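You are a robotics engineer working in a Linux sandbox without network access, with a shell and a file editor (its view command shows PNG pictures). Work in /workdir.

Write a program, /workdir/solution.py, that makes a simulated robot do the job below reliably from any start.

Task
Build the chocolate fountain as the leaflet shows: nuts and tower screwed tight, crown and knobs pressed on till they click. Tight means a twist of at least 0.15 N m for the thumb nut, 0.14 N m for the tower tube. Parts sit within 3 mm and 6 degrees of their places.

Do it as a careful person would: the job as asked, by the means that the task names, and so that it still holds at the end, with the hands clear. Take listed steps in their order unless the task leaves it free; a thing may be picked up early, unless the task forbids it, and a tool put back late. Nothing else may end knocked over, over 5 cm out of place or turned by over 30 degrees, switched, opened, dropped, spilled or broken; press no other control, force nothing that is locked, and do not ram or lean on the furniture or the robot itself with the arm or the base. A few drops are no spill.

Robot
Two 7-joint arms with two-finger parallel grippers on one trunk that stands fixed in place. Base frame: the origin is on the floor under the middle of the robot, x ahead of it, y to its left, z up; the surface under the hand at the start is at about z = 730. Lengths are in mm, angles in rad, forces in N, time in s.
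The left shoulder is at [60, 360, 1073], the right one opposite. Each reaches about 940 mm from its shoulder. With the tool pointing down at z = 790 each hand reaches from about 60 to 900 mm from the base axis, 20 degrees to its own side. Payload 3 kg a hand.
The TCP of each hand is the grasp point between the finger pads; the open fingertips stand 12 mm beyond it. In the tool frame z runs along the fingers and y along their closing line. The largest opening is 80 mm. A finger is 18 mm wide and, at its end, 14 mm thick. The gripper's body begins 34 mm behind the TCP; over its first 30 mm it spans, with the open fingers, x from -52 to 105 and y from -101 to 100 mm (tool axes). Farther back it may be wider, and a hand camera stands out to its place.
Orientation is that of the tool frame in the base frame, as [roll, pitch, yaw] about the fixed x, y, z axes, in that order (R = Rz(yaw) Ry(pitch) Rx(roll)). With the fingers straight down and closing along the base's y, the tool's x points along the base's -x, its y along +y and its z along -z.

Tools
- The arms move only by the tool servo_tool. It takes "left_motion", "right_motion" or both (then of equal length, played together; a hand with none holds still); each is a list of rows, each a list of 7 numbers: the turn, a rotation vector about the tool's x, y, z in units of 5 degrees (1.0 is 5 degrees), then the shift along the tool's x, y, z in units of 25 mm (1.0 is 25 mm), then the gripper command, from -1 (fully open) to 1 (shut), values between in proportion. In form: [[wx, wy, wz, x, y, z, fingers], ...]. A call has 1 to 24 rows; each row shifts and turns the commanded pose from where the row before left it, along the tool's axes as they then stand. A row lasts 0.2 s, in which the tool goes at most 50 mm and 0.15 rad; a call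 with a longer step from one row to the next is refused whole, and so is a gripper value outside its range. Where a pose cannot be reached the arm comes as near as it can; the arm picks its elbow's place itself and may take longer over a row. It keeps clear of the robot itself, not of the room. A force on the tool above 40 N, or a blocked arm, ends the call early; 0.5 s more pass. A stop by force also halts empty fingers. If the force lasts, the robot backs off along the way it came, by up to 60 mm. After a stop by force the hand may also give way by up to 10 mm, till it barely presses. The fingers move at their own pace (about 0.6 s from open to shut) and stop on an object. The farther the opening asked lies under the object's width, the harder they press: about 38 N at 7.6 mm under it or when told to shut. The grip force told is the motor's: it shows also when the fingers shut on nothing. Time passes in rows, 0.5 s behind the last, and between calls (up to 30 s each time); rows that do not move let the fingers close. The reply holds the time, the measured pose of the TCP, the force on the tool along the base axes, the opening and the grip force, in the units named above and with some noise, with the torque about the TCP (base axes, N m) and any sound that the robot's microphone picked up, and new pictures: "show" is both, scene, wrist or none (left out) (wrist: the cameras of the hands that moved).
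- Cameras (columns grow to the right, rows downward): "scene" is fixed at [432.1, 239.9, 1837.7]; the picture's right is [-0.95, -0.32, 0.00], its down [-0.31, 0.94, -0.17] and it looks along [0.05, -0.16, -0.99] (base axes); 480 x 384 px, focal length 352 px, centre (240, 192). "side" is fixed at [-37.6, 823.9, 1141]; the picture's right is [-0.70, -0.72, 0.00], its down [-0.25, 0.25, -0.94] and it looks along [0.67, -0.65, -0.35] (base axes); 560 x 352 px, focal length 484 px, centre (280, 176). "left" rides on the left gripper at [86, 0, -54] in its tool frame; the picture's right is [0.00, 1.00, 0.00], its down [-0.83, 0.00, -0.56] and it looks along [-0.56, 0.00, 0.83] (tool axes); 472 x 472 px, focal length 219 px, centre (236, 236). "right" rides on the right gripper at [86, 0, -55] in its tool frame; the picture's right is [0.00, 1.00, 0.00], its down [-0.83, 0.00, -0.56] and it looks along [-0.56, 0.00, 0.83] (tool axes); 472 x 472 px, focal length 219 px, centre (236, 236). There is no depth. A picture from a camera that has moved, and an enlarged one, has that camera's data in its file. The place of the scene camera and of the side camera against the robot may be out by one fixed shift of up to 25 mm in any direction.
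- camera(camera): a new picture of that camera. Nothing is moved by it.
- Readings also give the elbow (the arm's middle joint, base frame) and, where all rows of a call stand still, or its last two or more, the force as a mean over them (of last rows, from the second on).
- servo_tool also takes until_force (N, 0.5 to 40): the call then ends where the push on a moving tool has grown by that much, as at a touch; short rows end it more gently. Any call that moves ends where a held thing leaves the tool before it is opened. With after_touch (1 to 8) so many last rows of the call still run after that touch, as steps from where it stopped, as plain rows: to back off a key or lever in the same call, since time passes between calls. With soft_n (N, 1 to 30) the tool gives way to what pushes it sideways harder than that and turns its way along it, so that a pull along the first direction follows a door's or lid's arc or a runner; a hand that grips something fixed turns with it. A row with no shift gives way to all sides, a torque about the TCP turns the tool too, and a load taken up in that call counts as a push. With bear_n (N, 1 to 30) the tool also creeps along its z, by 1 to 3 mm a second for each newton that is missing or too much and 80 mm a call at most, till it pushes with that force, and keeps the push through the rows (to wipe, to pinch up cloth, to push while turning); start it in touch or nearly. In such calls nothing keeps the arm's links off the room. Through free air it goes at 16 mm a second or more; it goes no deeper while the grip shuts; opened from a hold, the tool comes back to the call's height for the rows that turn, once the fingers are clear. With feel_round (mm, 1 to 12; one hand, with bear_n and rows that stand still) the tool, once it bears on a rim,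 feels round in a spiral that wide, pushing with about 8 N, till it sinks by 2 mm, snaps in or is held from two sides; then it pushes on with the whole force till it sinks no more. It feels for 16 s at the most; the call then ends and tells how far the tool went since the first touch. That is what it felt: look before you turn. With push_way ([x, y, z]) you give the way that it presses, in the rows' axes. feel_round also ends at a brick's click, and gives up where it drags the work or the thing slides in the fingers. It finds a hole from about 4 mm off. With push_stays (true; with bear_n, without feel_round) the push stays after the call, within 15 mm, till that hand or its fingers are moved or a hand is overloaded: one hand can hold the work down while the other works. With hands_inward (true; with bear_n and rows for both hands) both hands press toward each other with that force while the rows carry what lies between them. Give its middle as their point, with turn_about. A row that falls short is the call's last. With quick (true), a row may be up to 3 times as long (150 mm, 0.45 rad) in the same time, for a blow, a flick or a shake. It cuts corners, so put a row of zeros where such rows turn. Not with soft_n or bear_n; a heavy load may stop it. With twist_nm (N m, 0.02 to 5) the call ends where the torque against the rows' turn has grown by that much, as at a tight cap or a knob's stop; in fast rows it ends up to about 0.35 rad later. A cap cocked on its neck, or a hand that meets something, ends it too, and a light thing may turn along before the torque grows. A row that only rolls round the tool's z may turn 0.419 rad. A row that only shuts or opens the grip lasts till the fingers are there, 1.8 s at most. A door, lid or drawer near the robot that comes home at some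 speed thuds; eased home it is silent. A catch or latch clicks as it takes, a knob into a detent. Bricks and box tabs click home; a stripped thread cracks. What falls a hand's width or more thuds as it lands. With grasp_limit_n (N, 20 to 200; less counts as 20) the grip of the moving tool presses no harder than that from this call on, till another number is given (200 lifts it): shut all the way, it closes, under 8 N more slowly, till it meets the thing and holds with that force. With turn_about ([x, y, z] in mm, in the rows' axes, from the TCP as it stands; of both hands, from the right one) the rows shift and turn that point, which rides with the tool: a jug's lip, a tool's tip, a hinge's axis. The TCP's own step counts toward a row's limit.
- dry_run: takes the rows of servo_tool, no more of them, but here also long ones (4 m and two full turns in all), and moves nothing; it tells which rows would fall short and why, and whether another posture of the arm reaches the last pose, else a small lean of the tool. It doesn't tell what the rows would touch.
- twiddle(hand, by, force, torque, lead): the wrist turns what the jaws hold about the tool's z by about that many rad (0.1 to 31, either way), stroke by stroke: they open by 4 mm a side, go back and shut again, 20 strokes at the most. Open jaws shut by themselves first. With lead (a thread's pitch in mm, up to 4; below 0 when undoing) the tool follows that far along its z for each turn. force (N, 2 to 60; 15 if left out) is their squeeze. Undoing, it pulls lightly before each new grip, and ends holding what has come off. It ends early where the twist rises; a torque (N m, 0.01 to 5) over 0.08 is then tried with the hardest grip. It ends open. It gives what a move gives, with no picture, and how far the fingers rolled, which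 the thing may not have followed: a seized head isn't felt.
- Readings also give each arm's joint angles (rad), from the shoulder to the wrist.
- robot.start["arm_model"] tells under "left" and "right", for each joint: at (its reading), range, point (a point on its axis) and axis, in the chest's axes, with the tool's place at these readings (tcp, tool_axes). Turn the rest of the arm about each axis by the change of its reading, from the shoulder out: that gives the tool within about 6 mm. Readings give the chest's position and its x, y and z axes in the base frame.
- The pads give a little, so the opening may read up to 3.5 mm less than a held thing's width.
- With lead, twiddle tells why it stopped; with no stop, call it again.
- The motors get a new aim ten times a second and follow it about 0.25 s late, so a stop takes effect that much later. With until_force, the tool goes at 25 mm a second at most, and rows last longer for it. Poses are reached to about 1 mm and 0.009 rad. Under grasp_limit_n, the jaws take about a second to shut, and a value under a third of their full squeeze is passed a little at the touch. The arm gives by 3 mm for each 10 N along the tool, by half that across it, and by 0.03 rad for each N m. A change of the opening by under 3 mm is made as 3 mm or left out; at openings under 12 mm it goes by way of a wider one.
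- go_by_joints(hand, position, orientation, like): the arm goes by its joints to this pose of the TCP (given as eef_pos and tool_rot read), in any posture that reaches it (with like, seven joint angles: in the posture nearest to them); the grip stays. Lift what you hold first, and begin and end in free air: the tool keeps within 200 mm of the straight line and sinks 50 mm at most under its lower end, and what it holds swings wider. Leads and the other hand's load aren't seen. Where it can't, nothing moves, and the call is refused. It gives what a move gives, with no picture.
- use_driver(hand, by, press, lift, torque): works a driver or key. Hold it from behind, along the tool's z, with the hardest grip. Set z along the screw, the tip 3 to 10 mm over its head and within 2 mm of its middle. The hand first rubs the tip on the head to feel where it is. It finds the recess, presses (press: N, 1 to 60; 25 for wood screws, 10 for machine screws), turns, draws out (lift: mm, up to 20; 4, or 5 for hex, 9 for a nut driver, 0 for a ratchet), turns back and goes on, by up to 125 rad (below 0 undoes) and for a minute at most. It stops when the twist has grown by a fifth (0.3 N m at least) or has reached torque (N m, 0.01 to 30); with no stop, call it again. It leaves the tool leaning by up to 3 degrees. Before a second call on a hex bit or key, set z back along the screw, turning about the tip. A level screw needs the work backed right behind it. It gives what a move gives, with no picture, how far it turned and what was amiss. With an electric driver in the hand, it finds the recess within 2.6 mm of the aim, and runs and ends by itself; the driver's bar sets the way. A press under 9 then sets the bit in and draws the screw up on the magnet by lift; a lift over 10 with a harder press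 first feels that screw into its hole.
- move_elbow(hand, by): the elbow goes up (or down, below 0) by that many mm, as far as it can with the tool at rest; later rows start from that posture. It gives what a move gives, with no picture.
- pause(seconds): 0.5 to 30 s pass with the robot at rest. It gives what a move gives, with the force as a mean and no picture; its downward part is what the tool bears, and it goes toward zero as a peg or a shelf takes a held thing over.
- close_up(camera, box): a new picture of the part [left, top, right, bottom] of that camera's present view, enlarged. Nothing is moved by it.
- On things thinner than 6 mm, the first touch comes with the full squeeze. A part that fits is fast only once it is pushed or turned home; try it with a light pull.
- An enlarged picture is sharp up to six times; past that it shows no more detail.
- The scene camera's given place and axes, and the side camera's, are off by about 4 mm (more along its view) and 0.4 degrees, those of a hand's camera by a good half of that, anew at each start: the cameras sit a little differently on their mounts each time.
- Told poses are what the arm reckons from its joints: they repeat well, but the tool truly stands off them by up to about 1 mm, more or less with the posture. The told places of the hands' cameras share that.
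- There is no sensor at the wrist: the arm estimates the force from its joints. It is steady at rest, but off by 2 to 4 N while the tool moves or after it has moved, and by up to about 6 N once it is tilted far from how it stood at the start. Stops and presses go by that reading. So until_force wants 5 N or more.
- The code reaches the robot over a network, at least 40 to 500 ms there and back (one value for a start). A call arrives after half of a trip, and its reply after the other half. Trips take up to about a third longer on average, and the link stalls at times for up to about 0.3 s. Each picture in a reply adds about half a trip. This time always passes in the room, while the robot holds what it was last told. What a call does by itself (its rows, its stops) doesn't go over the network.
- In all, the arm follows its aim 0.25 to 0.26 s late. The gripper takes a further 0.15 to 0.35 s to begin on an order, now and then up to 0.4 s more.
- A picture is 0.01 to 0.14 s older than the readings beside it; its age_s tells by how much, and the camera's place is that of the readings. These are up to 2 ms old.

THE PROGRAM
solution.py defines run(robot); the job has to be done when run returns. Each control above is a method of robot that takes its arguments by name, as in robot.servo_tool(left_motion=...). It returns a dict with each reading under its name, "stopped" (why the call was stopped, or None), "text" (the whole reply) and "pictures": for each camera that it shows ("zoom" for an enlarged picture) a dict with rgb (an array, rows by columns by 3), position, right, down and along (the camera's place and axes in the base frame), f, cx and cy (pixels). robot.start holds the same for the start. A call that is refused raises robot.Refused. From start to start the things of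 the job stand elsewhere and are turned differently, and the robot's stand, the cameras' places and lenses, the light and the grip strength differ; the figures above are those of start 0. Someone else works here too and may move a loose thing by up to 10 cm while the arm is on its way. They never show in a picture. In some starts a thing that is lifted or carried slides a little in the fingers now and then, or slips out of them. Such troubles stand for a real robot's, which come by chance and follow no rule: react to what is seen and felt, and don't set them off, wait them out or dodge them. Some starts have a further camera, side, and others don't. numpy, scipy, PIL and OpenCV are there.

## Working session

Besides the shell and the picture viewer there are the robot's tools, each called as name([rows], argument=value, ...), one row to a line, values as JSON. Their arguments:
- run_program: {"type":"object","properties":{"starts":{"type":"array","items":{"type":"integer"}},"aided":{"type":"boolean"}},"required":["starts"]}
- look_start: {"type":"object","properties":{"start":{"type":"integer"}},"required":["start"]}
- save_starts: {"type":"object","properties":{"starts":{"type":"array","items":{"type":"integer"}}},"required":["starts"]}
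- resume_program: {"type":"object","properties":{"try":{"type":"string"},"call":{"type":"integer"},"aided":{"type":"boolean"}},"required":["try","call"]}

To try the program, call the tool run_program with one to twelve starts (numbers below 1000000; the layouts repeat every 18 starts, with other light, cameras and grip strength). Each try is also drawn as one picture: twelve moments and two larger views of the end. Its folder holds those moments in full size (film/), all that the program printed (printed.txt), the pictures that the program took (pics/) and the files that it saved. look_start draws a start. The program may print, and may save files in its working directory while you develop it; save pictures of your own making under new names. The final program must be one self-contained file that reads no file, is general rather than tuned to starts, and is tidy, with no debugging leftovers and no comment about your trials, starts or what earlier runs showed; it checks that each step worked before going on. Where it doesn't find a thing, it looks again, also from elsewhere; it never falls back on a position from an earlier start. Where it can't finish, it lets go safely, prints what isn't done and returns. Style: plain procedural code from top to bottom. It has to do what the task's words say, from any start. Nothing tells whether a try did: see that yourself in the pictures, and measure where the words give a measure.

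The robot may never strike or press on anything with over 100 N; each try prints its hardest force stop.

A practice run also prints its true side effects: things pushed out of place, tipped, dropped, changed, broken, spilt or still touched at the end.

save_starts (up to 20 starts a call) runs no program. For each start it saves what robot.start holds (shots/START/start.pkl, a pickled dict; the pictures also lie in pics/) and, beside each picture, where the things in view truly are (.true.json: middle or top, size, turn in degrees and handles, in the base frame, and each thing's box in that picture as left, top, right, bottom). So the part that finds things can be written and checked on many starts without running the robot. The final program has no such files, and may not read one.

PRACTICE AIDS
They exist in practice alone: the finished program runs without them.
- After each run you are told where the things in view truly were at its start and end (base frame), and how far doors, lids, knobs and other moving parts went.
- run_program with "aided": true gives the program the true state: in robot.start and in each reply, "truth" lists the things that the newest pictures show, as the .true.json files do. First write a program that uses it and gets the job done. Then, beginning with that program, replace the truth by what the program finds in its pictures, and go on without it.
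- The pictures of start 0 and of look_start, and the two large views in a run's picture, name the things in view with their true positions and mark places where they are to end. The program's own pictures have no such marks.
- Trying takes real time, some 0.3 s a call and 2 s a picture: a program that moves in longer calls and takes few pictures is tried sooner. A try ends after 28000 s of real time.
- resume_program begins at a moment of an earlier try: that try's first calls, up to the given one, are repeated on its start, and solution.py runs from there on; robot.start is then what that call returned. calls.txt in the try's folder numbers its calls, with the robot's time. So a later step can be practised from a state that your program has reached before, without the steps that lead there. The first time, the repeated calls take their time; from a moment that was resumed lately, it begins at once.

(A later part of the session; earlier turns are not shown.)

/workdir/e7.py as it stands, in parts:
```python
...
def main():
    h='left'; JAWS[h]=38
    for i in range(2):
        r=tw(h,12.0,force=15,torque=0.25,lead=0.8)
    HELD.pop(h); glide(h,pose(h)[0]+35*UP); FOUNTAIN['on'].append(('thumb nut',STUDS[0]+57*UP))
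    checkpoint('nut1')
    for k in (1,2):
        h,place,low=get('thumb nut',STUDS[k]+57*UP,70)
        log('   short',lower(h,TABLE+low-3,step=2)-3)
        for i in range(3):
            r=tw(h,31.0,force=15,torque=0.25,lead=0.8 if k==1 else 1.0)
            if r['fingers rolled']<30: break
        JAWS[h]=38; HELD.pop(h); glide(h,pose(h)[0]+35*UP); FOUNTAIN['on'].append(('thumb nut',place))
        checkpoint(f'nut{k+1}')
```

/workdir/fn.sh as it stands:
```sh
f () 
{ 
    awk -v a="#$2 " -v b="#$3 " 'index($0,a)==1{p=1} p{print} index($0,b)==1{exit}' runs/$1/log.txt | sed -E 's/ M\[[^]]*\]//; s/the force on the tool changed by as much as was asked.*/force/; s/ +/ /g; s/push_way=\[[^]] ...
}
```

```bash
cd /workdir; . ./fn.sh; grep -h -B2 -A1 'twidd' runs/035_start112/log.txt | sed -E 's/ +/ /g' | cut -c1-260 | head -9; for s in 114 115 116 117 119; do echo $s; grep -h -B1 'twidd' runs/035_start$s/log.txt | sed -E 's/ +/ /g; s/by=.*lead=//; s/ g[0-9.]+ / /; s/fingers rolled//; s/: the twist.*//' | cut -c1-150; done; grep -n -A3 '^13[23]' runs/035_start111/calls.txt | cut -c1-400 | head
```

```text
#113 servo right=9 until_force=7.0 t231 [563.1 159.9 822.6] F[0.1 0.2 2. ] M[-0.05 -0.02 0.07] o23.6 g39.4 j[0.7 0.9 0.2] stopped in row 9 (right hand): the force on the tool changed by as much as was asked; the commanded pose now lies on the row's line, as fa
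#114 servo right=1 t232 [563.1 159.9 822.5] F[0. 0.3 1.7] M[-0.02 0.01 0.07] o34.6 g0.1 j[0.7 0.9 0.2] 
#115 twidd by=12.0 force=30 torque=0.27 lead=0.8 t284 [563. 159.8 820.9] F[0.2 1.1 0.7] M[-0.04 -0.01 -0.12] o37.8 g0.0 j[0.6 0.9 0.2] fingers rolled: 12.008 | strokes: 5
#116 twidd by=12.0 force=30 torque=0.27 lead=0.8 t344 [563. 159.5 818.9] F[-0.5 -0.2 1. ] M[ 0. -0.11 0.11] o37.8 g0.1 j[0.6 0.9 0.2] fingers rolled: 12.008 | strokes: 7
#117 twidd by=12.0 force=30 torque=0.27 lead=0.8 t409 [562.8 157.3 819. ] F[0.7 0.5 1.5] M[-0.16 0. 0.02] o37.9 g0.0 j[0.7 0.8 0.1] fingers rolled: 9.041 | strokes: 9
#118 twidd by=12.0 force=30 torque=0.27 lead=0.8 t436 [562.5 158.1 818.7] F[-0.4 1.4 1. ] M[-0.16 -0.18 0.05] o37.6 g0.2 j[ 0.9 0.9 -0.1] fingers rolled: 2.251 | strokes: 4 | stopped: the twist at the wrist rose to the torque asked for
#119 servo right=5 t438 [562.5 157.9 853.7] F[-0.6 1.3 0.9] M[-0.22 -0.17 -0.04] o37.6 g0.1 j[ 0.9 0.8 -0.1] 
114
#106 servo left=1 t176 [662.8 -39.3 822.5] F[ 0.4 -0.5 -1.1] M[-0.01 0.08 0.07] o34.5 j[ 0.9 0.9 -0.4] 
#107 twidd 0.8 t219 [662.4 -39.1 820.2] F[-0.9 -0.9 -0.3] M[ 0.09 -0.02 0.01] o37.8 j[0.3 0.9 0.3] : 12.008 | strokes: 5
#108 twidd 0.8 t272 [662. -39.4 819.1] F[-0.8 1. -1.9] M[-0.07 -0.06 0.01] o37.8 j[0.3 0.9 0.3] : 12.008 | strokes: 6
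#109 twidd 0.8 t324 [662.3 -38.8 818.3] F[-0.7 -0.1 -0.1] M[ 0.04 0.01 -0.02] o37.8 j[0.4 0.9 0.3] : 12.008 | strokes: 6
#110 twidd 0.8 t340 [662.4 -39. 818.1] F[-1.3 -1.6 -1.6] M[ 0.03 -0.08 -0.04] o38.0 j[0.2 0.9 0.5] : 1.972 | strokes: 3 | stopped
--
#180 servo left=3 t443 [618. -36.5 910.7] F[-2.2 0.7 -1.4] M[-0.12 -0.18 0.02] o45.2 j[ 0.8 0.6 -0.2] 
#181 twidd 2.8 t487 [617.5 -36.4 905.8] F[-0.4 -0.2 -0.8] M[-0.09 0. -0.01] o53.0 j[0.1 0.7 0.7] : 12.008 | strokes: 5
#182 twidd 2.8 t536 [617.1 -36.8 903.5] F[-1.5 -0.1 -1.4] M[ 0.12 -0.05 -0.03] o52.2 j[0.5 0.6 0.2] : 6.964 | strokes: 5 | stopped
115
#132 servo left=5 t255 [514.7 -4. 823.4] F[ 0.1 0. -0.4] M[-0.03 0.16 -0.05] o35.0 j[0.4 0.5 0.2] 
#133 twidd 0.8 t305 [512.7 -3.2 821.3] F[ 1.7 -0.2 -1.3] M[-0.13 0.16 0.11] o37.8 j[0.2 0.5 0.4] : 12.008 | strokes: 5
#134 twidd 0.8 t356 [512.7 -3.3 820.5] F[ 1.6 -0.6 -0.5] M[0.09 0.18 0.12] o37.8 j[0.2 0.5 0.4] : 12.008 | strokes: 6
#135 twidd 0.8 t408 [512. -3.7 819.7] F[ 0. -0.8 -1.2] M[ 0.08 -0.05 0.17] o37.8 j[0.3 0.5 0.4] : 12.008 | strokes: 6
#136 twidd 0.8 t425 [511.8 -3.4 819.2] F[-0.7 -1. -0.3] M[-0.03 -0.1 0.07] o37.8 j[0. 0.6 0.7] : 2.182 | strokes: 3 | stopped
--
#208 servo left=3 t541 [556.7 -5.5 910.4] F[ 1.4 -0.7 -0.8] M[0. 0.18 0.13] o45.6 j[0.5 0.4 0.2] 
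#209 twidd 2.8 t583 [555.6 -5. 904.3] F[ 1.5 -1. -0.9] M[0.03 0.1 0.08] o53.5 j[-0.1 0.6 0.8] : 12.008 | strokes: 5
#210 twidd 2.8 t630 [555.4 -5.7 900.5] F[ 2.6 -0.1 -0.9] M[-0.16 0.36 0.04] o53.5 j[0.3 0.5 0.4] : 6.702 | strokes: 5 | stopped
116
#139 servo left=3 t318 [653.8 54. 823. ] F[ 0.5 -4.2 -1. ] M[ 0.47 -0.02 0.1 ] o34.7 j[ 0.8 0.7 -0.3] 
#140 twidd 0.8 t361 [654. 53.6 822.3] F[ 0.9 -3. -1.4] M[ 0.41 0.14 -0.04] o37.8 j[0.1 0.7 0.4] : 12.008 | strokes: 5
#141 twidd 0.8 t413 [653.8 53.4 820.8] F[-1.7 -2.9 -0.7] M[ 0.42 -0.01 -0.09] o37.8 j[0.2 0.7 0.4] : 12.008 | strokes: 6
#142 twidd 0.8 t465 [654. 52.9 820.8] F[-0.9 -3.1 -0.3] M[ 0.37 0.07 -0.01] o37.8 j[0.2 0.7 0.3] : 12.008 | strokes: 6
#143 twidd 0.8 t481 [653.7 53.3 820.6] F[-0.6 -2.4 -2.5] M[0.28 0. 0.14] o37.8 j[0. 0.8 0.5] : 1.972 | strokes: 3 | stopped
--
#227 servo right=3 t643 [611.2 54.6 910.8] F[ 0.6 -1. 2.3] M[ 0. -0.05 -0.02] o44.5 j[0.6 0.6 0.1] 
#228 twidd 2.8 t686 [610.6 54.9 906.9] F[-0.3 -0.3 0.3] M[ 0.05 -0.25 -0.06] o51.5 j[ 0.8 0.6 -0.2] : 12.008 | strokes: 5
#229 twidd 2.8 t733 [610.6 54.3 903.5] F[-0.4 0.5 1.5] M[-0.04 -0.14 -0.04] o51.5 j[0.4 0.6 0.3] : 6.702 | strokes: 5 | stopped
117
#110 servo left=1 t190 [759.4 -0.6 822.7] F[ 1.5 -0.9 0.5] M[0.2 0.02 0.32] o34.8 j[ 0.6 1.1 -0.3] 
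#111 twidd 0.8 t232 [760.1 -0.6 822. ] F[ 2.8 -0.9 0. ] M[ 0.02 0.34 -0.01] o37.7 j[0.3 1.2 0.3] : 12.008 | strokes: 5
#112 twidd 0.8 t282 [760. -0.8 819.9] F[ 3. -1.6 -0.7] M[0.15 0.25 0.13] o37.7 j[0.4 1.1 0.2] : 12.008 | strokes: 5
#113 twidd 0.8 t332 [760.1 0.2 818.4] F[ 0.3 -0.7 0.9] M[ 0.02 -0.01 -0.08] o37.7 j[0.4 1.1 0.2] : 12.008 | strokes: 6
#114 twidd 0.8 t349 [760. -0.3 817.4] F[ 0.8 -0.3 -0.8] M[-0.11 -0.02 0.02] o38.1 j[0.3 1.2 0.3] : 1.78 | strokes: 3 | stopped
--
#201 servo left=3 t489 [715.6 -1.9 911. ] F[ 2.4 -0.3 -0.9] M[0.02 0.09 0.09] o44.8 j[ 0.8 0.9 -0.4] 
#202 twidd 2.8 t541 [716.2 -1.7 905.3] F[-0.1 0. 0.6] M[-0.1 -0.17 -0.06] o51.4 j[ 0.5 0.8 -0. ] : 12.008 | strokes: 6
#203 twidd 2.8 t578 [716.3 -1.5 902. ] F[ 0.1 -1.7 -1.3] M[ 0.04 0.01 -0.03] o51.4 j[0.5 0.8 0. ] : 6.789 | strokes: 5 | stopped
119
#123 servo right=3 t257 [684.1 116.1 822.8] F[-2.8 -2.1 1.4] M[ 0.21 -0.24 0.04] o34.3 j[0.4 1.2 0.4] 
#124 twidd 0.8 t309 [683.7 116. 821.9] F[-1. -2.5 1.1] M[0.31 0.09 0.08] o37.8 j[0.5 1.1 0.2] : 12.008 | strokes: 5
#125 twidd 0.8 t362 [683.2 115.5 820.5] F[-0.9 -1.2 1.5] M[-0.02 -0.03 -0.1 ] o37.8 j[0.5 1.1 0.2] : 12.008 | strokes: 6
#126 twidd 0.8 t416 [684.1 115.7 819.6] F[-3.9 -1.7 1.3] M[ 0.06 -0.43 -0.01] o37.8 j[0.5 1.2 0.3] : 12.008 | strokes: 6
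#127 twidd 0.8 t434 [684.4 115.6 819.3] F[-2. -2.5 -0.2] M[ 0.26 -0.17 -0.12] o37.8 j[0.6 1.1 0. ] : 2.217 | strokes: 3 | stopped
--
#193 servo right=3 t556 [640.1 115.6 911.1] F[-3.2 -3.2 1.6] M[ 0.27 -0.26 -0.15] o45.2 j[ 1. 0.9 -0.5] 
#194 twidd 2.8 t601 [640.2 115.6 905.5] F[-2.5 -2.7 1.2] M[ 0.16 -0.24 0.03] o53.2 j[ 0.9 0.8 -0.3] : 12.008 | strokes: 5
#195 twidd 2.8 t649 [640.3 115.7 903.4] F[-2.3 -0.8 1.2] M[ 0.02 -0.18 -0.07] o52.6 j[0.5 0.8 0.2] : 6.702 | strokes: 5 | stopped
132:132 366.4 s twiddle
133:133 382.0 s twiddle
134-134 383.7 s servo_tool
135-135 383.8 s close_up
136-136 386.2 s servo_tool
```

```bash
cd /workdir; . ./fn.sh; f 035_start118 56 68 230; grep -E '^#(6[0-6]) ' runs/035_start118/log.txt | head -0; ls runs/035_start118 | grep -E '^o0[56]' | tr '\n' ' '
```

```text
#56 servo left=13 t132 [506. -52. 852.3] F[ 0.4 -1.5 -1.6] o2.8 g24.9 j[ 1.1 0.6 -0.5] 
 loc [533.15 -13.39 729.99] moved [-2.85 -1.18 -0.01] tilt [-0. -0.] dyaw 0.0 share 0.46
 loc [533.09 -13.46 730. ] moved [-2.92 -1.25 -0. ] tilt [-0. -0.] dyaw 0.0 share 0.46
 loc [428.47 -82.99 828.06] moved [-0.26 0.82 0.36] tilt [-0.88 -0.17] dyaw -0.4 share 0.53
 loc [428.83 -82.3 828.28] moved [0.1 1.51 0.58] tilt [-0.89 0.05] dyaw -0.4 share 0.62
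#59 servo left=6 t136 [610. 17.7 834.4] F[ 1. 0.3 -2. ] o2.8 g25.4 j[ 0.9 0.8 -0.5] 
 loc [533.15 -12.84 809.87] moved [ 0.12 -0.08 -0.11] tilt [0.04 0.05] dyaw 0.0 share 0.62
 loc [533.36 -12.71 810.02] moved [0.34 0.05 0.03] tilt [0.09 0.04] dyaw -0.4 share 0.71
#61 servo left=3 t138 [609.7 16.7 835. ] F[ 0.7 0.3 -1.4] o2.8 g25.5 j[ 0.9 0.8 -0.5] 
#62 servo left=3 t139 [609.8 16.6 833.9] F[ 0.7 0.3 -1. ] o2.8 g24.8 j[ 0.9 0.8 -0.5] 
#63 servo left=3 t141 [610.1 17.7 834.7] F[ 0.1 -0.2 -1.2] o2.8 g25.5 j[ 0.9 0.8 -0.5] 
#64 servo left=17 until_force=7.0 t143 [610.6 17.1 822.8] F[ 0.8 -1.4 -2.4] o2.8 g24.4 j[ 0.9 0.8 -0.5] stopped in row 9 (left hand): force
#65 servo left=11 until_force=7.0 t145 [610.3 17.4 822.8] F[ 0.5 -1. -2.1] o2.8 g25.1 j[ 0.9 0.8 -0.5] stopped in row 3 (left hand): force
#66 servo left=3 bear_n=8 feel_round=3  t162 [611.5 17.9 822. ] F[ 1.1 -2.1 6.3] o2.8 g24.9 j[ 0.8 0.8 -0.4] the left tool went since the first touch: [0.9, 0.3, -0.5]
!! TROUBLE the basin does not go into its place
#67 servo left=12 t166 [609.7 16.7 986.7] F[ 1.7 -0.1 -2.2] o2.8 g25.1 j[ 0.9 0.5 -0.5] 
 loc [532.32 -11.39 962.28] moved [ 0.39 -0.62 -0.12] tilt [-0.33 -0.11] dyaw 0.3 share 0.66
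 loc [532.36 -11.34 962.22] moved [ 0.44 -0.57 -0.18] tilt [-0.45 -0.02] dyaw 0.4 share 0.72
-- (set down basin )
#69 dry every row is in reach
#70 servo left=11 t170 [499.4 261.6 765. ] F[ 1.9 -1.8 -1.5] o2.8 g25.2 j[ 0.7 0.5 -0.5] 
#71 servo left=7 until_force=7.0 t172 [499.9 261.1 754.1] F[ 1.3 -0.8 -1.3] o2.8 g25.0 j[ 0.7 0.6 -0.5] stopped in row 7 (left hand): force
#72 servo left=1 t174 [499.1 261.6 754.1] F[ 1.3 -1.8 0.3] o13.6 g0.1 j[ 0.7 0.6 -0.5] 
#73 servo left=3 t175 [499.5 261.6 799.2] F[ 1.2 -1.1 -0.2] o13.6 g0.1 j[ 0.8 0.4 -0.5] 
 put at [420. 240. 730.]
#74 servo left=12 t178 [ 380.3 520.2 1059.6] F[ 0.4 -1.1 -0.8] o13.6 g0.0 j[ 0.2 -0.7 -0.7] 
#75 servo show=wrist left=10 right=10 t182 [ 555.7 329.6 1199.7] F[-0.7 -0.7 1.1] o13.6 g0.0 j[ 0.5 -0.4 -0.4] 
#76 servo show=wrist left=3 right=3 t184 [ 643.7 330.3 1199.7] F[-0.6 -0.5 0.4] o13.6 g0.0 j[ 0.5 -0.1 -0.5] 
#77 servo show=wrist left=4 right=4 t187 [ 556.3 419.6 1197.7] F[0.4 0.3 0.4] o13.6 g0.0 j[ 0.5 -0.4 -0.5] 
#78 servo show=none left=3 right=3 t189 [ 585.5 330.1 1165.3] F[0.8 0.2 0.5] o13.6 g0.0 j[ 0.6 -0. -0.5] 
#87 servo left=10 t226 [ 379.2 518.6 1060.8] F[ 0.6 -0.4 0.4] o13.6 g0.1 j[ 0.2 -0.7 -0.6] 
#88 servo right=12 t230 [ 381.1 -519.7 1061.1] F[-0.7 0.3 0.7] o45.0 g0.1 j[-0.3 -0.6 -0.2] 
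SURVEY [('auger', [685.0, -271.0], 0.65), ('crown', [536.0, -250.0], 0.91), ('seal', [670.0, -112.0], 0.9), ('red knob', [378.0, 104.0], 0.89), ('white knob', [344.0, -88.0], 0.88), ('thumb nut', [414.0, -137.0], 0.87), ('small ti
-- basin t 230.5
#89 dry every row is in reach
#90 servo left=11 t234 [463.7 239.7 866.6] F[0.1 0.1 1.2] o80.0 g0.1 j[ 1.1 0.1 -0.8] 
 find basin [419.15 241.45 730.01] moved [0.03 2.02 0.01] share 0.97
 find basin [419.62 241.33 730.02] moved [ 0.47 -0.12 0.01] share 0.98
#93 dry every row is in reach
 pick basin left [419.62 325.43 755.02] lean 0.3 room 16.2
#94 servo left=5 t238 [419.7 326.4 787.3] F[-0.2 -0.4 -0.4] o21.7 g0.1 j[ 0.9 0.3 -0.7] 
#95 servo left=3 t240 [419.4 325.5 785.7] F[-0.4 0.1 0.1] o21.7 g0.0 j[ 0.9 0.3 -0.7] 
#96 servo left=6 until_force=9 t242 [419.6 325.7 754.9] F[ 0. 0.4 -0.2] o21.7 g0.1 j[ 0.9 0.4 -0.7] 
#97 servo left=1 t243 [419.6 325.7 755.1] F[-0.5 0. 0.5] o3.4 g24.7 j[ 0.9 0.4 -0.7] 
#98 servo left=3 t244 [420.2 324.9 794.3] F[-0.2 -2.1 -2.6] o3.4 g24.8 j[ 0.9 0.3 -0.8] 
#99 servo left=14 t248 [606.4 -11.6 851.8] F[-0.6 -0.4 -1.8] o3.4 g25.3 j[ 1.1 0.7 -0.6] 
 loc [532.61 -12.91 730. ] moved [-0.55 0.48 -0. ] tilt [-0. -0.] dyaw 0.0 share 0.56
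 loc [532.56 -12.87 730. ] moved [-0.6 0.52 -0. ] tilt [ 0. -0.] dyaw 0.0 share 0.57
 loc [613.29 -94.91 826.71] moved [-4.06 -0.05 -0.58] tilt [-0.24 0.02] dyaw -2.2 share 0.69
 loc [613.04 -94.77 826.84] moved [-4.3 0.09 -0.45] tilt [-0.25 0.03] dyaw -2.7 share 0.73
?? HOLD moved basin [4.03 0.62 0.43] 0.4
#102 servo left=5 t252 [522.7 70.9 835.5] F[-0.6 -0.5 -1.5] o3.4 g24.9 j[ 1.2 0.5 -0.6] 
 loc [531.63 -12.16 810.09] moved [-0.17 -0.16 0.33] tilt [-0.02 0.4 ] dyaw -0.0 share 0.73
 loc [531.55 -12.03 810.22] moved [-0.25 -0.03 0.46] tilt [0.04 0.41] dyaw 0.1 share 0.73
#104 servo left=3 t254 [523.3 69.5 835.8] F[-1. -1. -1.4] o3.4 g25.0 j[ 1.2 0.5 -0.6] 
#105 servo left=3 t255 [523.7 70.2 835.1] F[-0.6 -0.7 -1.5] o3.4 g24.5 j[ 1.2 0.5 -0.6] 
#106 servo left=17 until_force=7.0 t258 [523.8 70.2 823.2] F[-0.3 0.5 -0.2] o3.4 g24.8 j[ 1.2 0.5 -0.6] stopped in row 10 (left hand): force
#107 servo left=11 until_force=7.0 t259 [523.7 70.8 822.7] F[0.5 0.4 0.5] o3.4 g25.2 j[ 1.2 0.5 -0.6] stopped in row 4 (left hand): force
#108 servo left=3 bear_n=8 feel_round=3  t277 [521.9 68.9 821.8] F[1.1 0.1 6.1] o3.1 g24.9 j[ 1.1 0.5 -0.5] the left tool went since the first touch: [-2.0, -1.7, -1.2]
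!! TROUBLE the basin does not go into its place
#109 servo left=12 t280 [521.8 67.7 986.6] F[ 0.8 -0.2 -2.1] o3.1 g25.5 j[ 1.3 0.1 -0.8] 
 loc [526.17 -15.65 961.11] moved [-0.83 -0. 0.02] tilt [0.06 0.76] dyaw -0.3 share 0.68
 loc [525.9 -15.29 961.29] moved [-1.1 0.36 0.2 ] tilt [0.18 0.92] dyaw -1.1 share 0.8
-- (set down basin )
#111 dry every row is in reach
#112 servo left=11 t284 [423.4 322.6 764. ] F[-0.1 -0.2 -2.5] o3.1 g25.3 j[ 0.9 0.4 -0.7] 
#113 servo left=7 until_force=7.0 t286 [423.4 323. 754.4] F[ 0.3 -0.8 1.7] o3.1 g25.0 j[ 0.9 0.5 -0.7] stopped in row 7 (left hand): force
#114 servo left=1 t287 [423.4 323.1 754.4] F[ 0.7 -1.2 1.7] o14.3 g0.0 j[ 0.9 0.5 -0.7] 
#115 servo left=3 t289 [423.5 322.2 799. ] F[-0.2 -2.1 0.5] o14.3 g0.1 j[ 0.9 0.3 -0.8] 
 put at [420. 240. 730.]
#116 servo left=10 t292 [ 380.1 520.5 1060.5] F[ 1.4 -1.3 -1.6] o14.3 g0.0 j[ 0.2 -0.7 -0.6] 
#117 servo show=wrist left=8 right=8 t294 [ 465.4 220.2 1169. ] F[-0.6 -0.7 0.5] o14.3 g0.1 j[ 0.5 -0.6 -0.1] 
#118 servo show=wrist left=3 right=3 t297 [ 553.8 219.3 1169.7] F[0.7 0.5 1.5] o14.3 g0.1 j[ 0.4 -0.3 -0.1] 
#119 servo show=wrist left=4 right=4 t300 [ 466.7 309.9 1168.6] F[0.9 0.1 1.4] o14.3 g0.1 j[ 0.4 -0.6 -0.2] 
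#120 servo show=none left=3 right=3 t302 [ 494.1 220.1 1133.5] F[ 2.4 -0.6 -0.3] o14.3 g0.1 j[ 0.5 -0.2 -0.2] 
#129 servo left=10 t339 [ 381.9 520.3 1061.4] F[ 0.7 -1.3 -0.7] o14.3 g0.0 j[ 0.1 -0.7 -0.5] 
#130 servo right=9 t343 [ 380.2 -520.1 1060.3] F[-0.5 0.4 1.6] o45.0 g0.0 j[-0.3 -0.6 -0.2] 
SURVEY [('auger', [684.0, -272.0], 0.72), ('thumb nut', [414.0, -137.0], 0.89), ('small tier', [392.0, -283.0], 0.88), ('basin', [419.0, 237.0], 0.88), ('white knob', [344.0, -89.0], 0.88), ('large tier', [567.0, 363.0], 0.87), ('
-- basin t 342.8
#131 dry every row is in reach
#132 servo left=11 t346 [460.6 236.1 867.7] F[0.7 0. 0. ] o79.7 g0.1 j[ 0.8 0. -0.6] 
 find basin [419.57 239.14 729.97] moved [ 0.45 2.14 -0.03] share 0.97
 find basin [419.53 239.18 729.95] moved [-0.05 0.04 -0.02] share 0.98
#135 dry every row is in reach
 pick basin left [419.53 323.28 754.95] lean 0.3 room 16.2
#136 servo left=6 t351 [419.8 323.9 786.5] F[ 0.9 -1.2 0.4] o21.7 g0.0 j[ 0.7 0.3 -0.6] 
#137 servo left=6 until_force=9 t353 [420.3 322.5 754.4] F[-0.1 -0.7 0.2] o21.7 g0.0 j[ 0.7 0.4 -0.5] 
#138 servo left=3 t354 [419.2 322.7 754.7] F[-0.2 -1.2 0.7] o21.7 g0.1 j[ 0.7 0.4 -0.5] 
#139 servo left=1 t356 [419.1 323. 755.7] F[-0.7 -1.5 1.5] o2.8 g25.4 j[ 0.7 0.4 -0.5] 
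#140 servo left=3 t357 [419.2 323.5 794.1] F[ 0. -1.9 -1.6] o2.8 g25.1 j[ 0.7 0.2 -0.6] 
#141 servo left=14 t361 [602.9 -8.1 851.7] F[-0.4 0.6 -2.5] o2.8 g25.2 j[ 1. 0.6 -0.5] 
 loc [532.5 -12.76 730. ] moved [-0.11 0.15 -0. ] tilt [ 0. -0.] dyaw 0.0 share 0.6
 loc [532.49 -12.76 730. ] moved [-0.12 0.15 -0. ] tilt [ 0. -0.] dyaw -0.1 share 0.6
 loc [617.88 -91.05 827.24] moved [-0.76 -0.23 0.63] tilt [-0.76 -0.5 ] dyaw -0.5 share 0.73
 loc [617.86 -91.06 827.27] moved [-0.78 -0.23 0.67] tilt [-0.85 -0.55] dyaw -1.3 share 0.78
#144 servo left=5 t364 [517.3 70. 835.8] F[ 0.9 -1.4 -2.1] o2.8 g25.0 j[ 1. 0.4 -0.4] 
 loc [532.33 -12.39 809.93] moved [-0.83 0.02 -0.15] tilt [ 0.15 -0.63] dyaw -0.5 share 0.6
 loc [532.38 -12.36 809.73] moved [-0.78 0.04 -0.35] tilt [-0.05 -0.51] dyaw -0.1 share 0.72
#146 servo left=3 t367 [517.3 69.8 835.9] F[ 0.9 -1.3 -2.1] o2.8 g24.6 j[ 1. 0.4 -0.4] 
#147 servo left=17 until_force=7.0 t369 [517.6 69. 824.5] F[ 0.7 -1. -1.6] o2.8 g24.5 j[ 1. 0.4 -0.4] stopped in row 9 (left hand): force
#148 servo left=11 until_force=7.0 t371 [517.8 69.3 824.3] F[ 0. -0.3 -0.2] o2.8 g25.0 j[ 1. 0.4 -0.4] stopped in row 3 (left hand): force
#149 servo left=3 bear_n=8 feel_round=3  t388 [517.4 71.8 823.9] F[-0.7 -1.6 5. ] o2.8 g25.1 j[ 1. 0.4 -0.4] the left tool went since the first touch: [-0.6, 2.1, -0.3]
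!! TROUBLE the basin does not go into its place
#150 servo left=12 t391 [516.6 71.2 987.1] F[-0.1 0.3 -2.4] o2.8 g25.3 j[ 1.1 0. -0.5] 
 loc [530.58 -11.31 961.18] moved [-0.59 -0.02 0.06] tilt [-0.3 0.29] dyaw -0.2 share 0.74
 loc [530.42 -11. 961.22] moved [-0.75 0.28 0.1 ] tilt [-0.34 0.52] dyaw -0.2 share 0.81
-- (set down basin )
#152 dry every row is in reach
#153 servo left=11 t395 [424.1 324.5 767.1] F[ 0.4 -2.8 -1.3] o2.8 g25.2 j[ 0.7 0.4 -0.6] 
#154 servo left=7 until_force=7.0 t398 [423.8 324.3 755.8] F[ 0.8 -0.6 0.6] o2.8 g25.2 j[ 0.7 0.4 -0.5] stopped in row 7 (left hand): force
#155 servo left=1 t399 [423.8 324.3 755.8] F[ 0.8 -1.4 0.7] o13.6 g0.1 j[ 0.7 0.4 -0.5] 
#156 servo left=3 t401 [423.5 324.1 800.7] F[ 1.1 -0.1 0.4] o13.6 g0.1 j[ 0.8 0.2 -0.6] 
 put at [420. 240. 730.]
#157 servo left=10 t404 [ 381.4 519.9 1059.9] F[ 1. -0.4 -0.3] o13.6 g0.0 j[ 0.1 -0.7 -0.5] 
#158 servo show=wrist left=9 right=9 t407 [ 585. 259.7 1159.1] F[ 0.5 -0.5 0.9] o13.6 g0.0 j[ 0.4 -0.2 -0.2] 
#159 servo show=wrist left=3 right=3 t410 [ 675.5 259.7 1159.6] F[-0.6 -0.1 0.9] o13.6 g0.0 j[ 0.4 0. -0.2] 
#160 servo show=wrist left=4 right=4 t412 [ 587.4 350.3 1157.5] F[-1.2 -0.8 0.9] o13.6 g0.1 j[ 0.3 -0.3 -0.3] 
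#161 servo show=none left=3 right=3 t414 [ 614.4 259.1 1125.9] F[-0.2 -1.3 1.4] o13.6 g0.0 j[ 0.4 0.1 -0.2] 
#170 servo left=11 t451 [ 379.9 521.1 1060.8] F[ 1.2 -0.8 0.7] o13.6 g0.0 j[ 0.1 -0.7 -0.5] 
#171 servo right=11 t455 [ 378.7 -520.4 1061.7] F[ 1.1 1. -0.1] o45.0 g0.1 j[-0.3 -0.6 -0.1] 
SURVEY [('auger', [685.0, -272.0], 0.6), ('crown', [536.0, -250.0], 0.93), ('seal', [670.0, -112.0], 0.88), ('thumb nut', [414.0, -137.0], 0.86), ('large tier', [567.0, 364.0], 0.86), ('medium tier', [525.0, -360.0], 0.86), ('smal
-- basin t 454.9
#172 dry every row is in reach
#173 servo left=11 t459 [438.4 239.5 866.5] F[ 1.7 -1.2 0.3] o80.0 g0.1 j[ 0.8 -0. -0.5] 
 find basin [421.26 241. 729.98] moved [ 0.02 1.67 -0.02] share 0.99
 find basin [421.23 240.97 729.94] moved [-0.03 -0.03 -0.04] share 0.99
#176 dry every row is in reach
 pick basin left [421.23 325.07 754.94] lean 0.3 room 16.1
#177 servo left=5 t462 [421.1 325.3 785.9] F[ 1.4 -0.4 0.7] o22.0 g0.0 j[ 0.7 0.3 -0.5] 
#178 servo left=6 until_force=9 t465 [421.4 325.3 755.5] F[-0.4 -1.6 0.9] o22.0 g0.1 j[ 0.6 0.4 -0.5] 
#179 servo left=1 t466 [421.5 325.4 755.5] F[ 0.2 -1.9 1. ] o2.8 g25.0 j[ 0.6 0.4 -0.5] 
#180 servo left=3 t468 [421.2 324.8 794. ] F[ 2.2 -0.3 -1.4] o2.8 g24.5 j[ 0.7 0.2 -0.5] 
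#181 servo left=13 t471 [602.6 -5.4 852.5] F[ 0. 0.6 -1.4] o2.8 g24.8 j[ 1. 0.6 -0.5] 
 loc [532.6 -12.82 730. ] moved [ 0.1 -0.05 -0. ] tilt [ 0. -0.] dyaw 0.0 share 0.58
 loc [532.6 -12.81 730. ] moved [ 0.11 -0.05 -0. ] tilt [ 0. -0.] dyaw 0.0 share 0.57
 loc [621.44 -87.74 828.14] moved [1.17 0.05 0.87] tilt [-0.84 -0.15] dyaw 0.5 share 0.65
 loc [621.31 -87.25 828.37] moved [1.04 0.53 1.1 ] tilt [-0.99 -0.06] dyaw 0.1 share 0.71
#184 servo left=5 t474 [515. 69.1 835. ] F[ 0.1 -2. -1.1] o2.8 g25.1 j[ 1. 0.4 -0.4] 
 loc [532.64 -13.01 809.21] moved [-0.38 0. -0.08] tilt [ 0.11 -0.17] dyaw -0.2 share 0.61
 loc [532.54 -12.5 809.3 ] moved [-0.49 0.51 0.01] tilt [-0.11 -0.04] dyaw 0.5 share 0.74
#186 servo left=3 t477 [515.5 69.2 836.3] F[ 0.2 -2.2 -1.1] o2.8 g25.8 j[ 1. 0.4 -0.4] 
#187 servo left=17 until_force=7.0 t479 [515.5 69.5 824.2] F[ 0.4 -1.3 -0.6] o2.8 g24.6 j[ 1. 0.4 -0.4] stopped in row 9 (left hand): force
#188 servo left=11 until_force=7.0 t481 [515.4 69.8 824. ] F[-0.1 -0.8 -1. ] o2.8 g25.1 j[ 1. 0.4 -0.4] stopped in row 3 (left hand): force
#189 servo left=3 bear_n=8 feel_round=3  t498 [514.9 71. 823.5] F[-1.5 -2.1 7.5] o2.8 g25.3 j[ 0.9 0.4 -0.3] the left tool went since the first touch: [-0.7, 1.5, -0.4]
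!! TROUBLE the basin does not go into its place
#190 servo left=12 t501 [515. 70.3 987.8] F[ 0.7 -0.7 -1.7] o2.8 g24.9 j[ 1.1 0. -0.5] 
 loc [532.58 -11.24 962.32] moved [-0.4 0.02 0.05] tilt [-0.34 0.24] dyaw -0.1 share 0.69
 loc [532.46 -11.01 962.38] moved [-0.52 0.25 0.11] tilt [-0.38 0.35] dyaw -0.0 share 0.73
-- (set down basin )
#192 dry every row is in reach
#193 servo left=11 t505 [420.6 323.8 765.5] F[ 0.4 -1.5 -1.1] o2.8 g25.2 j[ 0.7 0.4 -0.5] 
#194 servo left=7 until_force=7.0 t508 [420.6 323.5 755.8] F[-0.3 -1. 0.3] o2.8 g24.9 j[ 0.7 0.4 -0.5] stopped in row 7 (left hand): force
#195 servo left=1 t509 [420.7 323.5 755.8] F[-0.2 -1. -0.2] o13.6 g0.0 j[ 0.7 0.4 -0.5] 
#196 servo left=3 t510 [420.6 323.5 800. ] F[ 1. -0.2 -0.2] o13.6 g0.0 j[ 0.8 0.2 -0.6] 
 put at [420. 240. 730.]
#197 servo left=10 t514 [ 380. 520.9 1059.7] F[ 1.5 -0.2 -0.2] o13.6 g0.1 j[ 0.1 -0.7 -0.5] 
#198 servo show=wrist left=9 right=9 t516 [ 495.8 280.3 1199.4] F[0.8 0.4 1.4] o13.6 g0.1 j[ 0.3 -0.5 -0.1] 
#199 servo show=wrist left=3 right=3 t519 [ 584. 278.8 1199.7] F[ 0.9 -0.2 1. ] o13.6 g0.0 j[ 0.3 -0.3 -0.1] 
#200 servo show=wrist left=4 right=4 t521 [ 497.2 370.3 1198.9] F[ 0.1 -0.1 1.7] o13.6 g0.0 j[ 0.3 -0.6 -0.2] 
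#201 servo show=none left=3 right=3 t524 [ 524. 280. 1164.4] F[0.6 0.1 0.3] o13.6 g0.0 j[ 0.3 -0.2 -0.2] 
#210 servo left=10 t561 [ 380. 518.7 1059.6] F[ 2.2 0.4 -0.4] o13.6 g0.1 j[ 0.1 -0.7 -0.5] 
#211 servo right=11 t564 [ 377.7 -519.5 1060. ] F[1.3 0.1 0.3] o45.0 g0.0 j[-0.4 -0.6 -0.1] 
SURVEY [('auger', [685.0, -271.0], 0.67), ('small tier', [392.0, -283.0], 0.9), ('crown', [535.0, -250.0], 0.89), ('thumb nut', [361.0, -172.0], 0.87), ('thumb nut', [328.0, -0.0], 0.87), ('medium tier', [525.0, -360.0], 0.86), ('
-- basin t 564.0
#212 dry every row is in reach
#213 servo left=11 t568 [437.5 238.5 866.5] F[-0.2 -0.9 0.1] o79.7 g0.1 j[ 0.8 -0. -0.5] 
 find basin [420.94 240.1 729.98] moved [ 0.54 1.98 -0.02] share 0.99
 find basin [421.03 240.18 729.94] moved [ 0.09 0.08 -0.04] share 0.99
#216 dry every row is in reach
 pick basin left [421.03 324.28 754.94] lean 0.3 room 16.1
#217 servo left=5 t572 [421.1 324.4 786.3] F[ 1.3 -0.2 1.1] o22.3 g0.1 j[ 0.7 0.3 -0.5] 
#218 servo left=6 until_force=9 t574 [421.1 323.9 754.9] F[ 1.9 -0.8 1.5] o22.3 g0.0 j[ 0.6 0.4 -0.4] 
#219 servo left=1 t575 [421.2 324.1 754.6] F[2.4 0.1 1.7] o2.8 g24.8 j[ 0.6 0.4 -0.4] 
#220 servo left=3 t577 [420.2 324.9 795.6] F[ 0.7 0.1 -1.8] o2.8 g24.8 j[ 0.7 0.2 -0.5] 
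#221 servo left=14 t580 [604.2 -6.5 850.9] F[ 0.1 -0.8 -2.2] o2.8 g25.4 j[ 0.9 0.6 -0.4] 
 loc [532.21 -12.85 729.99] moved [-0.39 -0.03 -0.01] tilt [ 0. -0.] dyaw 0.0 share 0.6
 loc [532.19 -12.84 730. ] moved [-0.4 -0.02 -0. ] tilt [ 0. -0.] dyaw -0.1 share 0.6
 loc [621.81 -88.68 827.07] moved [-0.46 -0.1 0.41] tilt [-0.51 -0.58] dyaw -0.3 share 0.59
 loc [621.78 -88.27 827.09] moved [-0.49 0.31 0.43] tilt [-0.92 -0.58] dyaw 0.1 share 0.79
#224 servo left=5 t584 [516.3 69. 835.7] F[ 0.7 -0.9 -1.3] o2.8 g25.8 j[ 1. 0.4 -0.4] 
 loc [532.64 -12.49 810.28] moved [ 0.2 -0. 0.3] tilt [0.08 0.13] dyaw 0.2 share 0.77
 loc [532.54 -12.35 810.44] moved [0.1 0.14 0.46] tilt [0.14 0.12] dyaw 0.4 share 0.72
#226 servo left=3 t586 [515.8 68. 834.9] F[ 1.2 -1.1 -1.3] o2.8 g25.0 j[ 1. 0.4 -0.4] 
#227 servo left=3 t587 [515.8 68. 834.9] F[ 1.2 -1.1 -1.3] o2.8 g24.8 j[ 1. 0.4 -0.4] 
#228 servo left=3 t589 [515.2 69.7 835.5] F[ 1.1 -1.4 -1.1] o2.8 g25.0 j[ 1. 0.4 -0.4] 
#229 servo left=3 t590 [515.8 68. 835.6] F[ 1.2 -1.2 -0.8] o2.8 g24.7 j[ 1. 0.4 -0.4] 
#230 servo left=17 until_force=7.0 t593 [515.6 67.9 823.7] F[ 0.4 -1.3 -1.5] o2.8 g25.1 j[ 1. 0.4 -0.3] stopped in row 9 (left hand): force
#231 servo left=11 until_force=7.0 t594 [515.7 68.1 823.5] F[ 0.6 -0.6 -0.4] o2.8 g25.3 j[ 0.9 0.4 -0.3] stopped in row 3 (left hand): force
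#232 servo left=3 bear_n=8 feel_round=3  t612 [514.7 70.5 823.1] F[-0.2 0.9 7.2] o2.8 g24.7 j[ 0.9 0.4 -0.3] the left tool went since the first touch: [-1.2, 2.0, -0.3]
!! TROUBLE the basin does not go into its place
 ~~~~^^^^^^^^^^^^^^^^^^
 File "solution.py", line 1588, in fit
 (press_on if kind in CLICKING else insert)(hand, height)
 ~~~~~~~~~~~~~~~~~~~~~~~~~~~~~~~~~~~~~~~~~~^^^^^^^^^^^^^^
 File "solution.py", line 1500, in insert
 raise Trouble(f"the {kind} does not go into its place")
<run_path>.Trouble: the basin does not go into its place

During handling of the above exception, another exception occurred:

Traceback (most recent call last):
 File "solution.py", line 1808, in run
 try: _run(NOW['robot'])
 ~~~~^^^^^^^^^^^^^^
 File "solution.py", line 1684, in run
 fit(*step)
 ~~~^^^^^^^
 File "solution.py", line 1774, in fit
 except Trouble as e: note(e); raise
 ~~~~^^^
 File "solution.py", line 1770, in note
 if X['n']>=5: raise RuntimeError('dev stop')
 ^^^^^^^^^^^^^^^^^^^^^^^^^^^^^^
RuntimeError: dev stop

END 0 611.6
o050_012_find.jpg o057_013_loc.jpg o057_014_loc.jpg o058_015_loc.jpg o058_016_loc.jpg o060_017_loc.jpg o060_018_loc.jpg o068_019_loc.jpg o068_020_loc.jpg 
```

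```bash
cd /workdir && ls && wc -l src/* && cat fn.sh lg.sh sh.sh build.py ed.py
```

```text
build.py
dev_tail.py
e1.py
e10.py
e10m.py
e11.py
e12.py
e13.py
e14.py
e2.py
e3.py
e4.py
e5.py
e6.py
e7.py
e8.py
e9.py
ed.py
exp_common.py
fn.sh
lg.sh
lib0.py
m1.py
m1.txt
m2.py
m2.txt
m3.py
meas.py
mk.sh
mock.py
mos.py
mount0.pkl
mount1.pkl
off.py
p1.py
p2.py
p3.py
p4.py
p5.py
p6.py
pics
runs
sh.sh
shots
solution.py
src
src_ctx4
src_ctx5
start0
t1.py
t10.py
t11.py
t12.py
t13.py
t2.py
t20.py
t21.py
t22.py
t23.py
t24.py
t25.py
t3.py
t4.py
t5.py
t6.py
t7.py
t8.py
t9.py
v
white.json
  134 src/00_head.py
  113 src/10_motion.py
  204 src/20_vision.py
  152 src/30_find.py
  190 src/35_room.py
  284 src/40_survey.py
  351 src/50_handle.py
  263 src/60_build.py
 1691 total
f () 
{ 
    awk -v a="#$2 " -v b="#$3 " 'index($0,a)==1{p=1} p{print} index($0,b)==1{exit}' runs/$1/log.txt | sed -E 's/ M\[[^]]*\]//; s/the force on the tool changed by as much as was asked.*/force/; s/ +/ /g; s/push_way=\[[^]]*\]//' | cut -c1-${4:-210}
}
#!/bin/bash
# brief log: only the unusual
for r in "$@"; do echo "== $r"
grep -E '^(!!|\?\?|SURVEY|END|Traceback|-- \()|stopped|REFUSED|fall short|out of reach|bear_n|go_by' runs/$r/log.txt | grep -vE 'loose\)|until_force=(7|7.0|15|30) .*the force on the tool changed|stopped: the twist|MISSING \[\]' | sed -E 's/ M\[[^]]*\]//; s/the force on the tool changed by as much as was asked.*/force/; s/SURVEY.*MISSING/SURVEY MISSING/; s/twidd.* t[0-9]+ \[[^]]*\] F.*rolled/twiddle/; s/ +/ /g; s/out of reach, approached as far as the arm can//' | cut -c1-200 ; done
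#!/bin/bash
# sh.sh run cols size pattern
cd /workdir/runs/$1; python3 ../../mos.py ../../v/a.png $2 $3 ${@:4}
"""build.py [exp.py|-|final] [run_dir checkpoint]"""
import sys,glob,pickle
src=''.join(open(f).read() for f in sorted(glob.glob('/workdir/src/*.py')))
if sys.argv[1]!='final':
    ck=None
    if len(sys.argv)>2:
        ck=open(f'/workdir/runs/{sys.argv[2]}/ck_{sys.argv[3]}.pkl','rb').read()
        if len(sys.argv)>4: ck=pickle.dumps((int(sys.argv[4]),*pickle.loads(ck)[1:]))
        print('resume try',sys.argv[2],'call',pickle.loads(ck)[0])
    src+=f'\n_RESUME={ck!r}\n'+open('/workdir/dev_tail.py').read()+open(sys.argv[1]).read()
open('/workdir/solution.py','w').write(src)
compile(src,'s','exec')
def sub(f,a,b):
    f='/workdir/src/'+f if f[0].isdigit() else f
    import glob; f=glob.glob(f+'*')[0] if not f.endswith('.py') else f
    s=open(f).read(); assert s.count(a)==1,(f,s.count(a),a); open(f,'w').write(s.replace(a,b))
def func(f,name,new):
    import glob,re; f=glob.glob('/workdir/src/'+f+'*')[0]; s=open(f).read()
    m=re.search(r'^def '+name+r'\(.*?(?=\n\n\n|\n*\Z)',s,re.S|re.M); assert m,name
    open(f,'w').write(s[:m.start()]+new.strip('\n')+s[m.end():])
```

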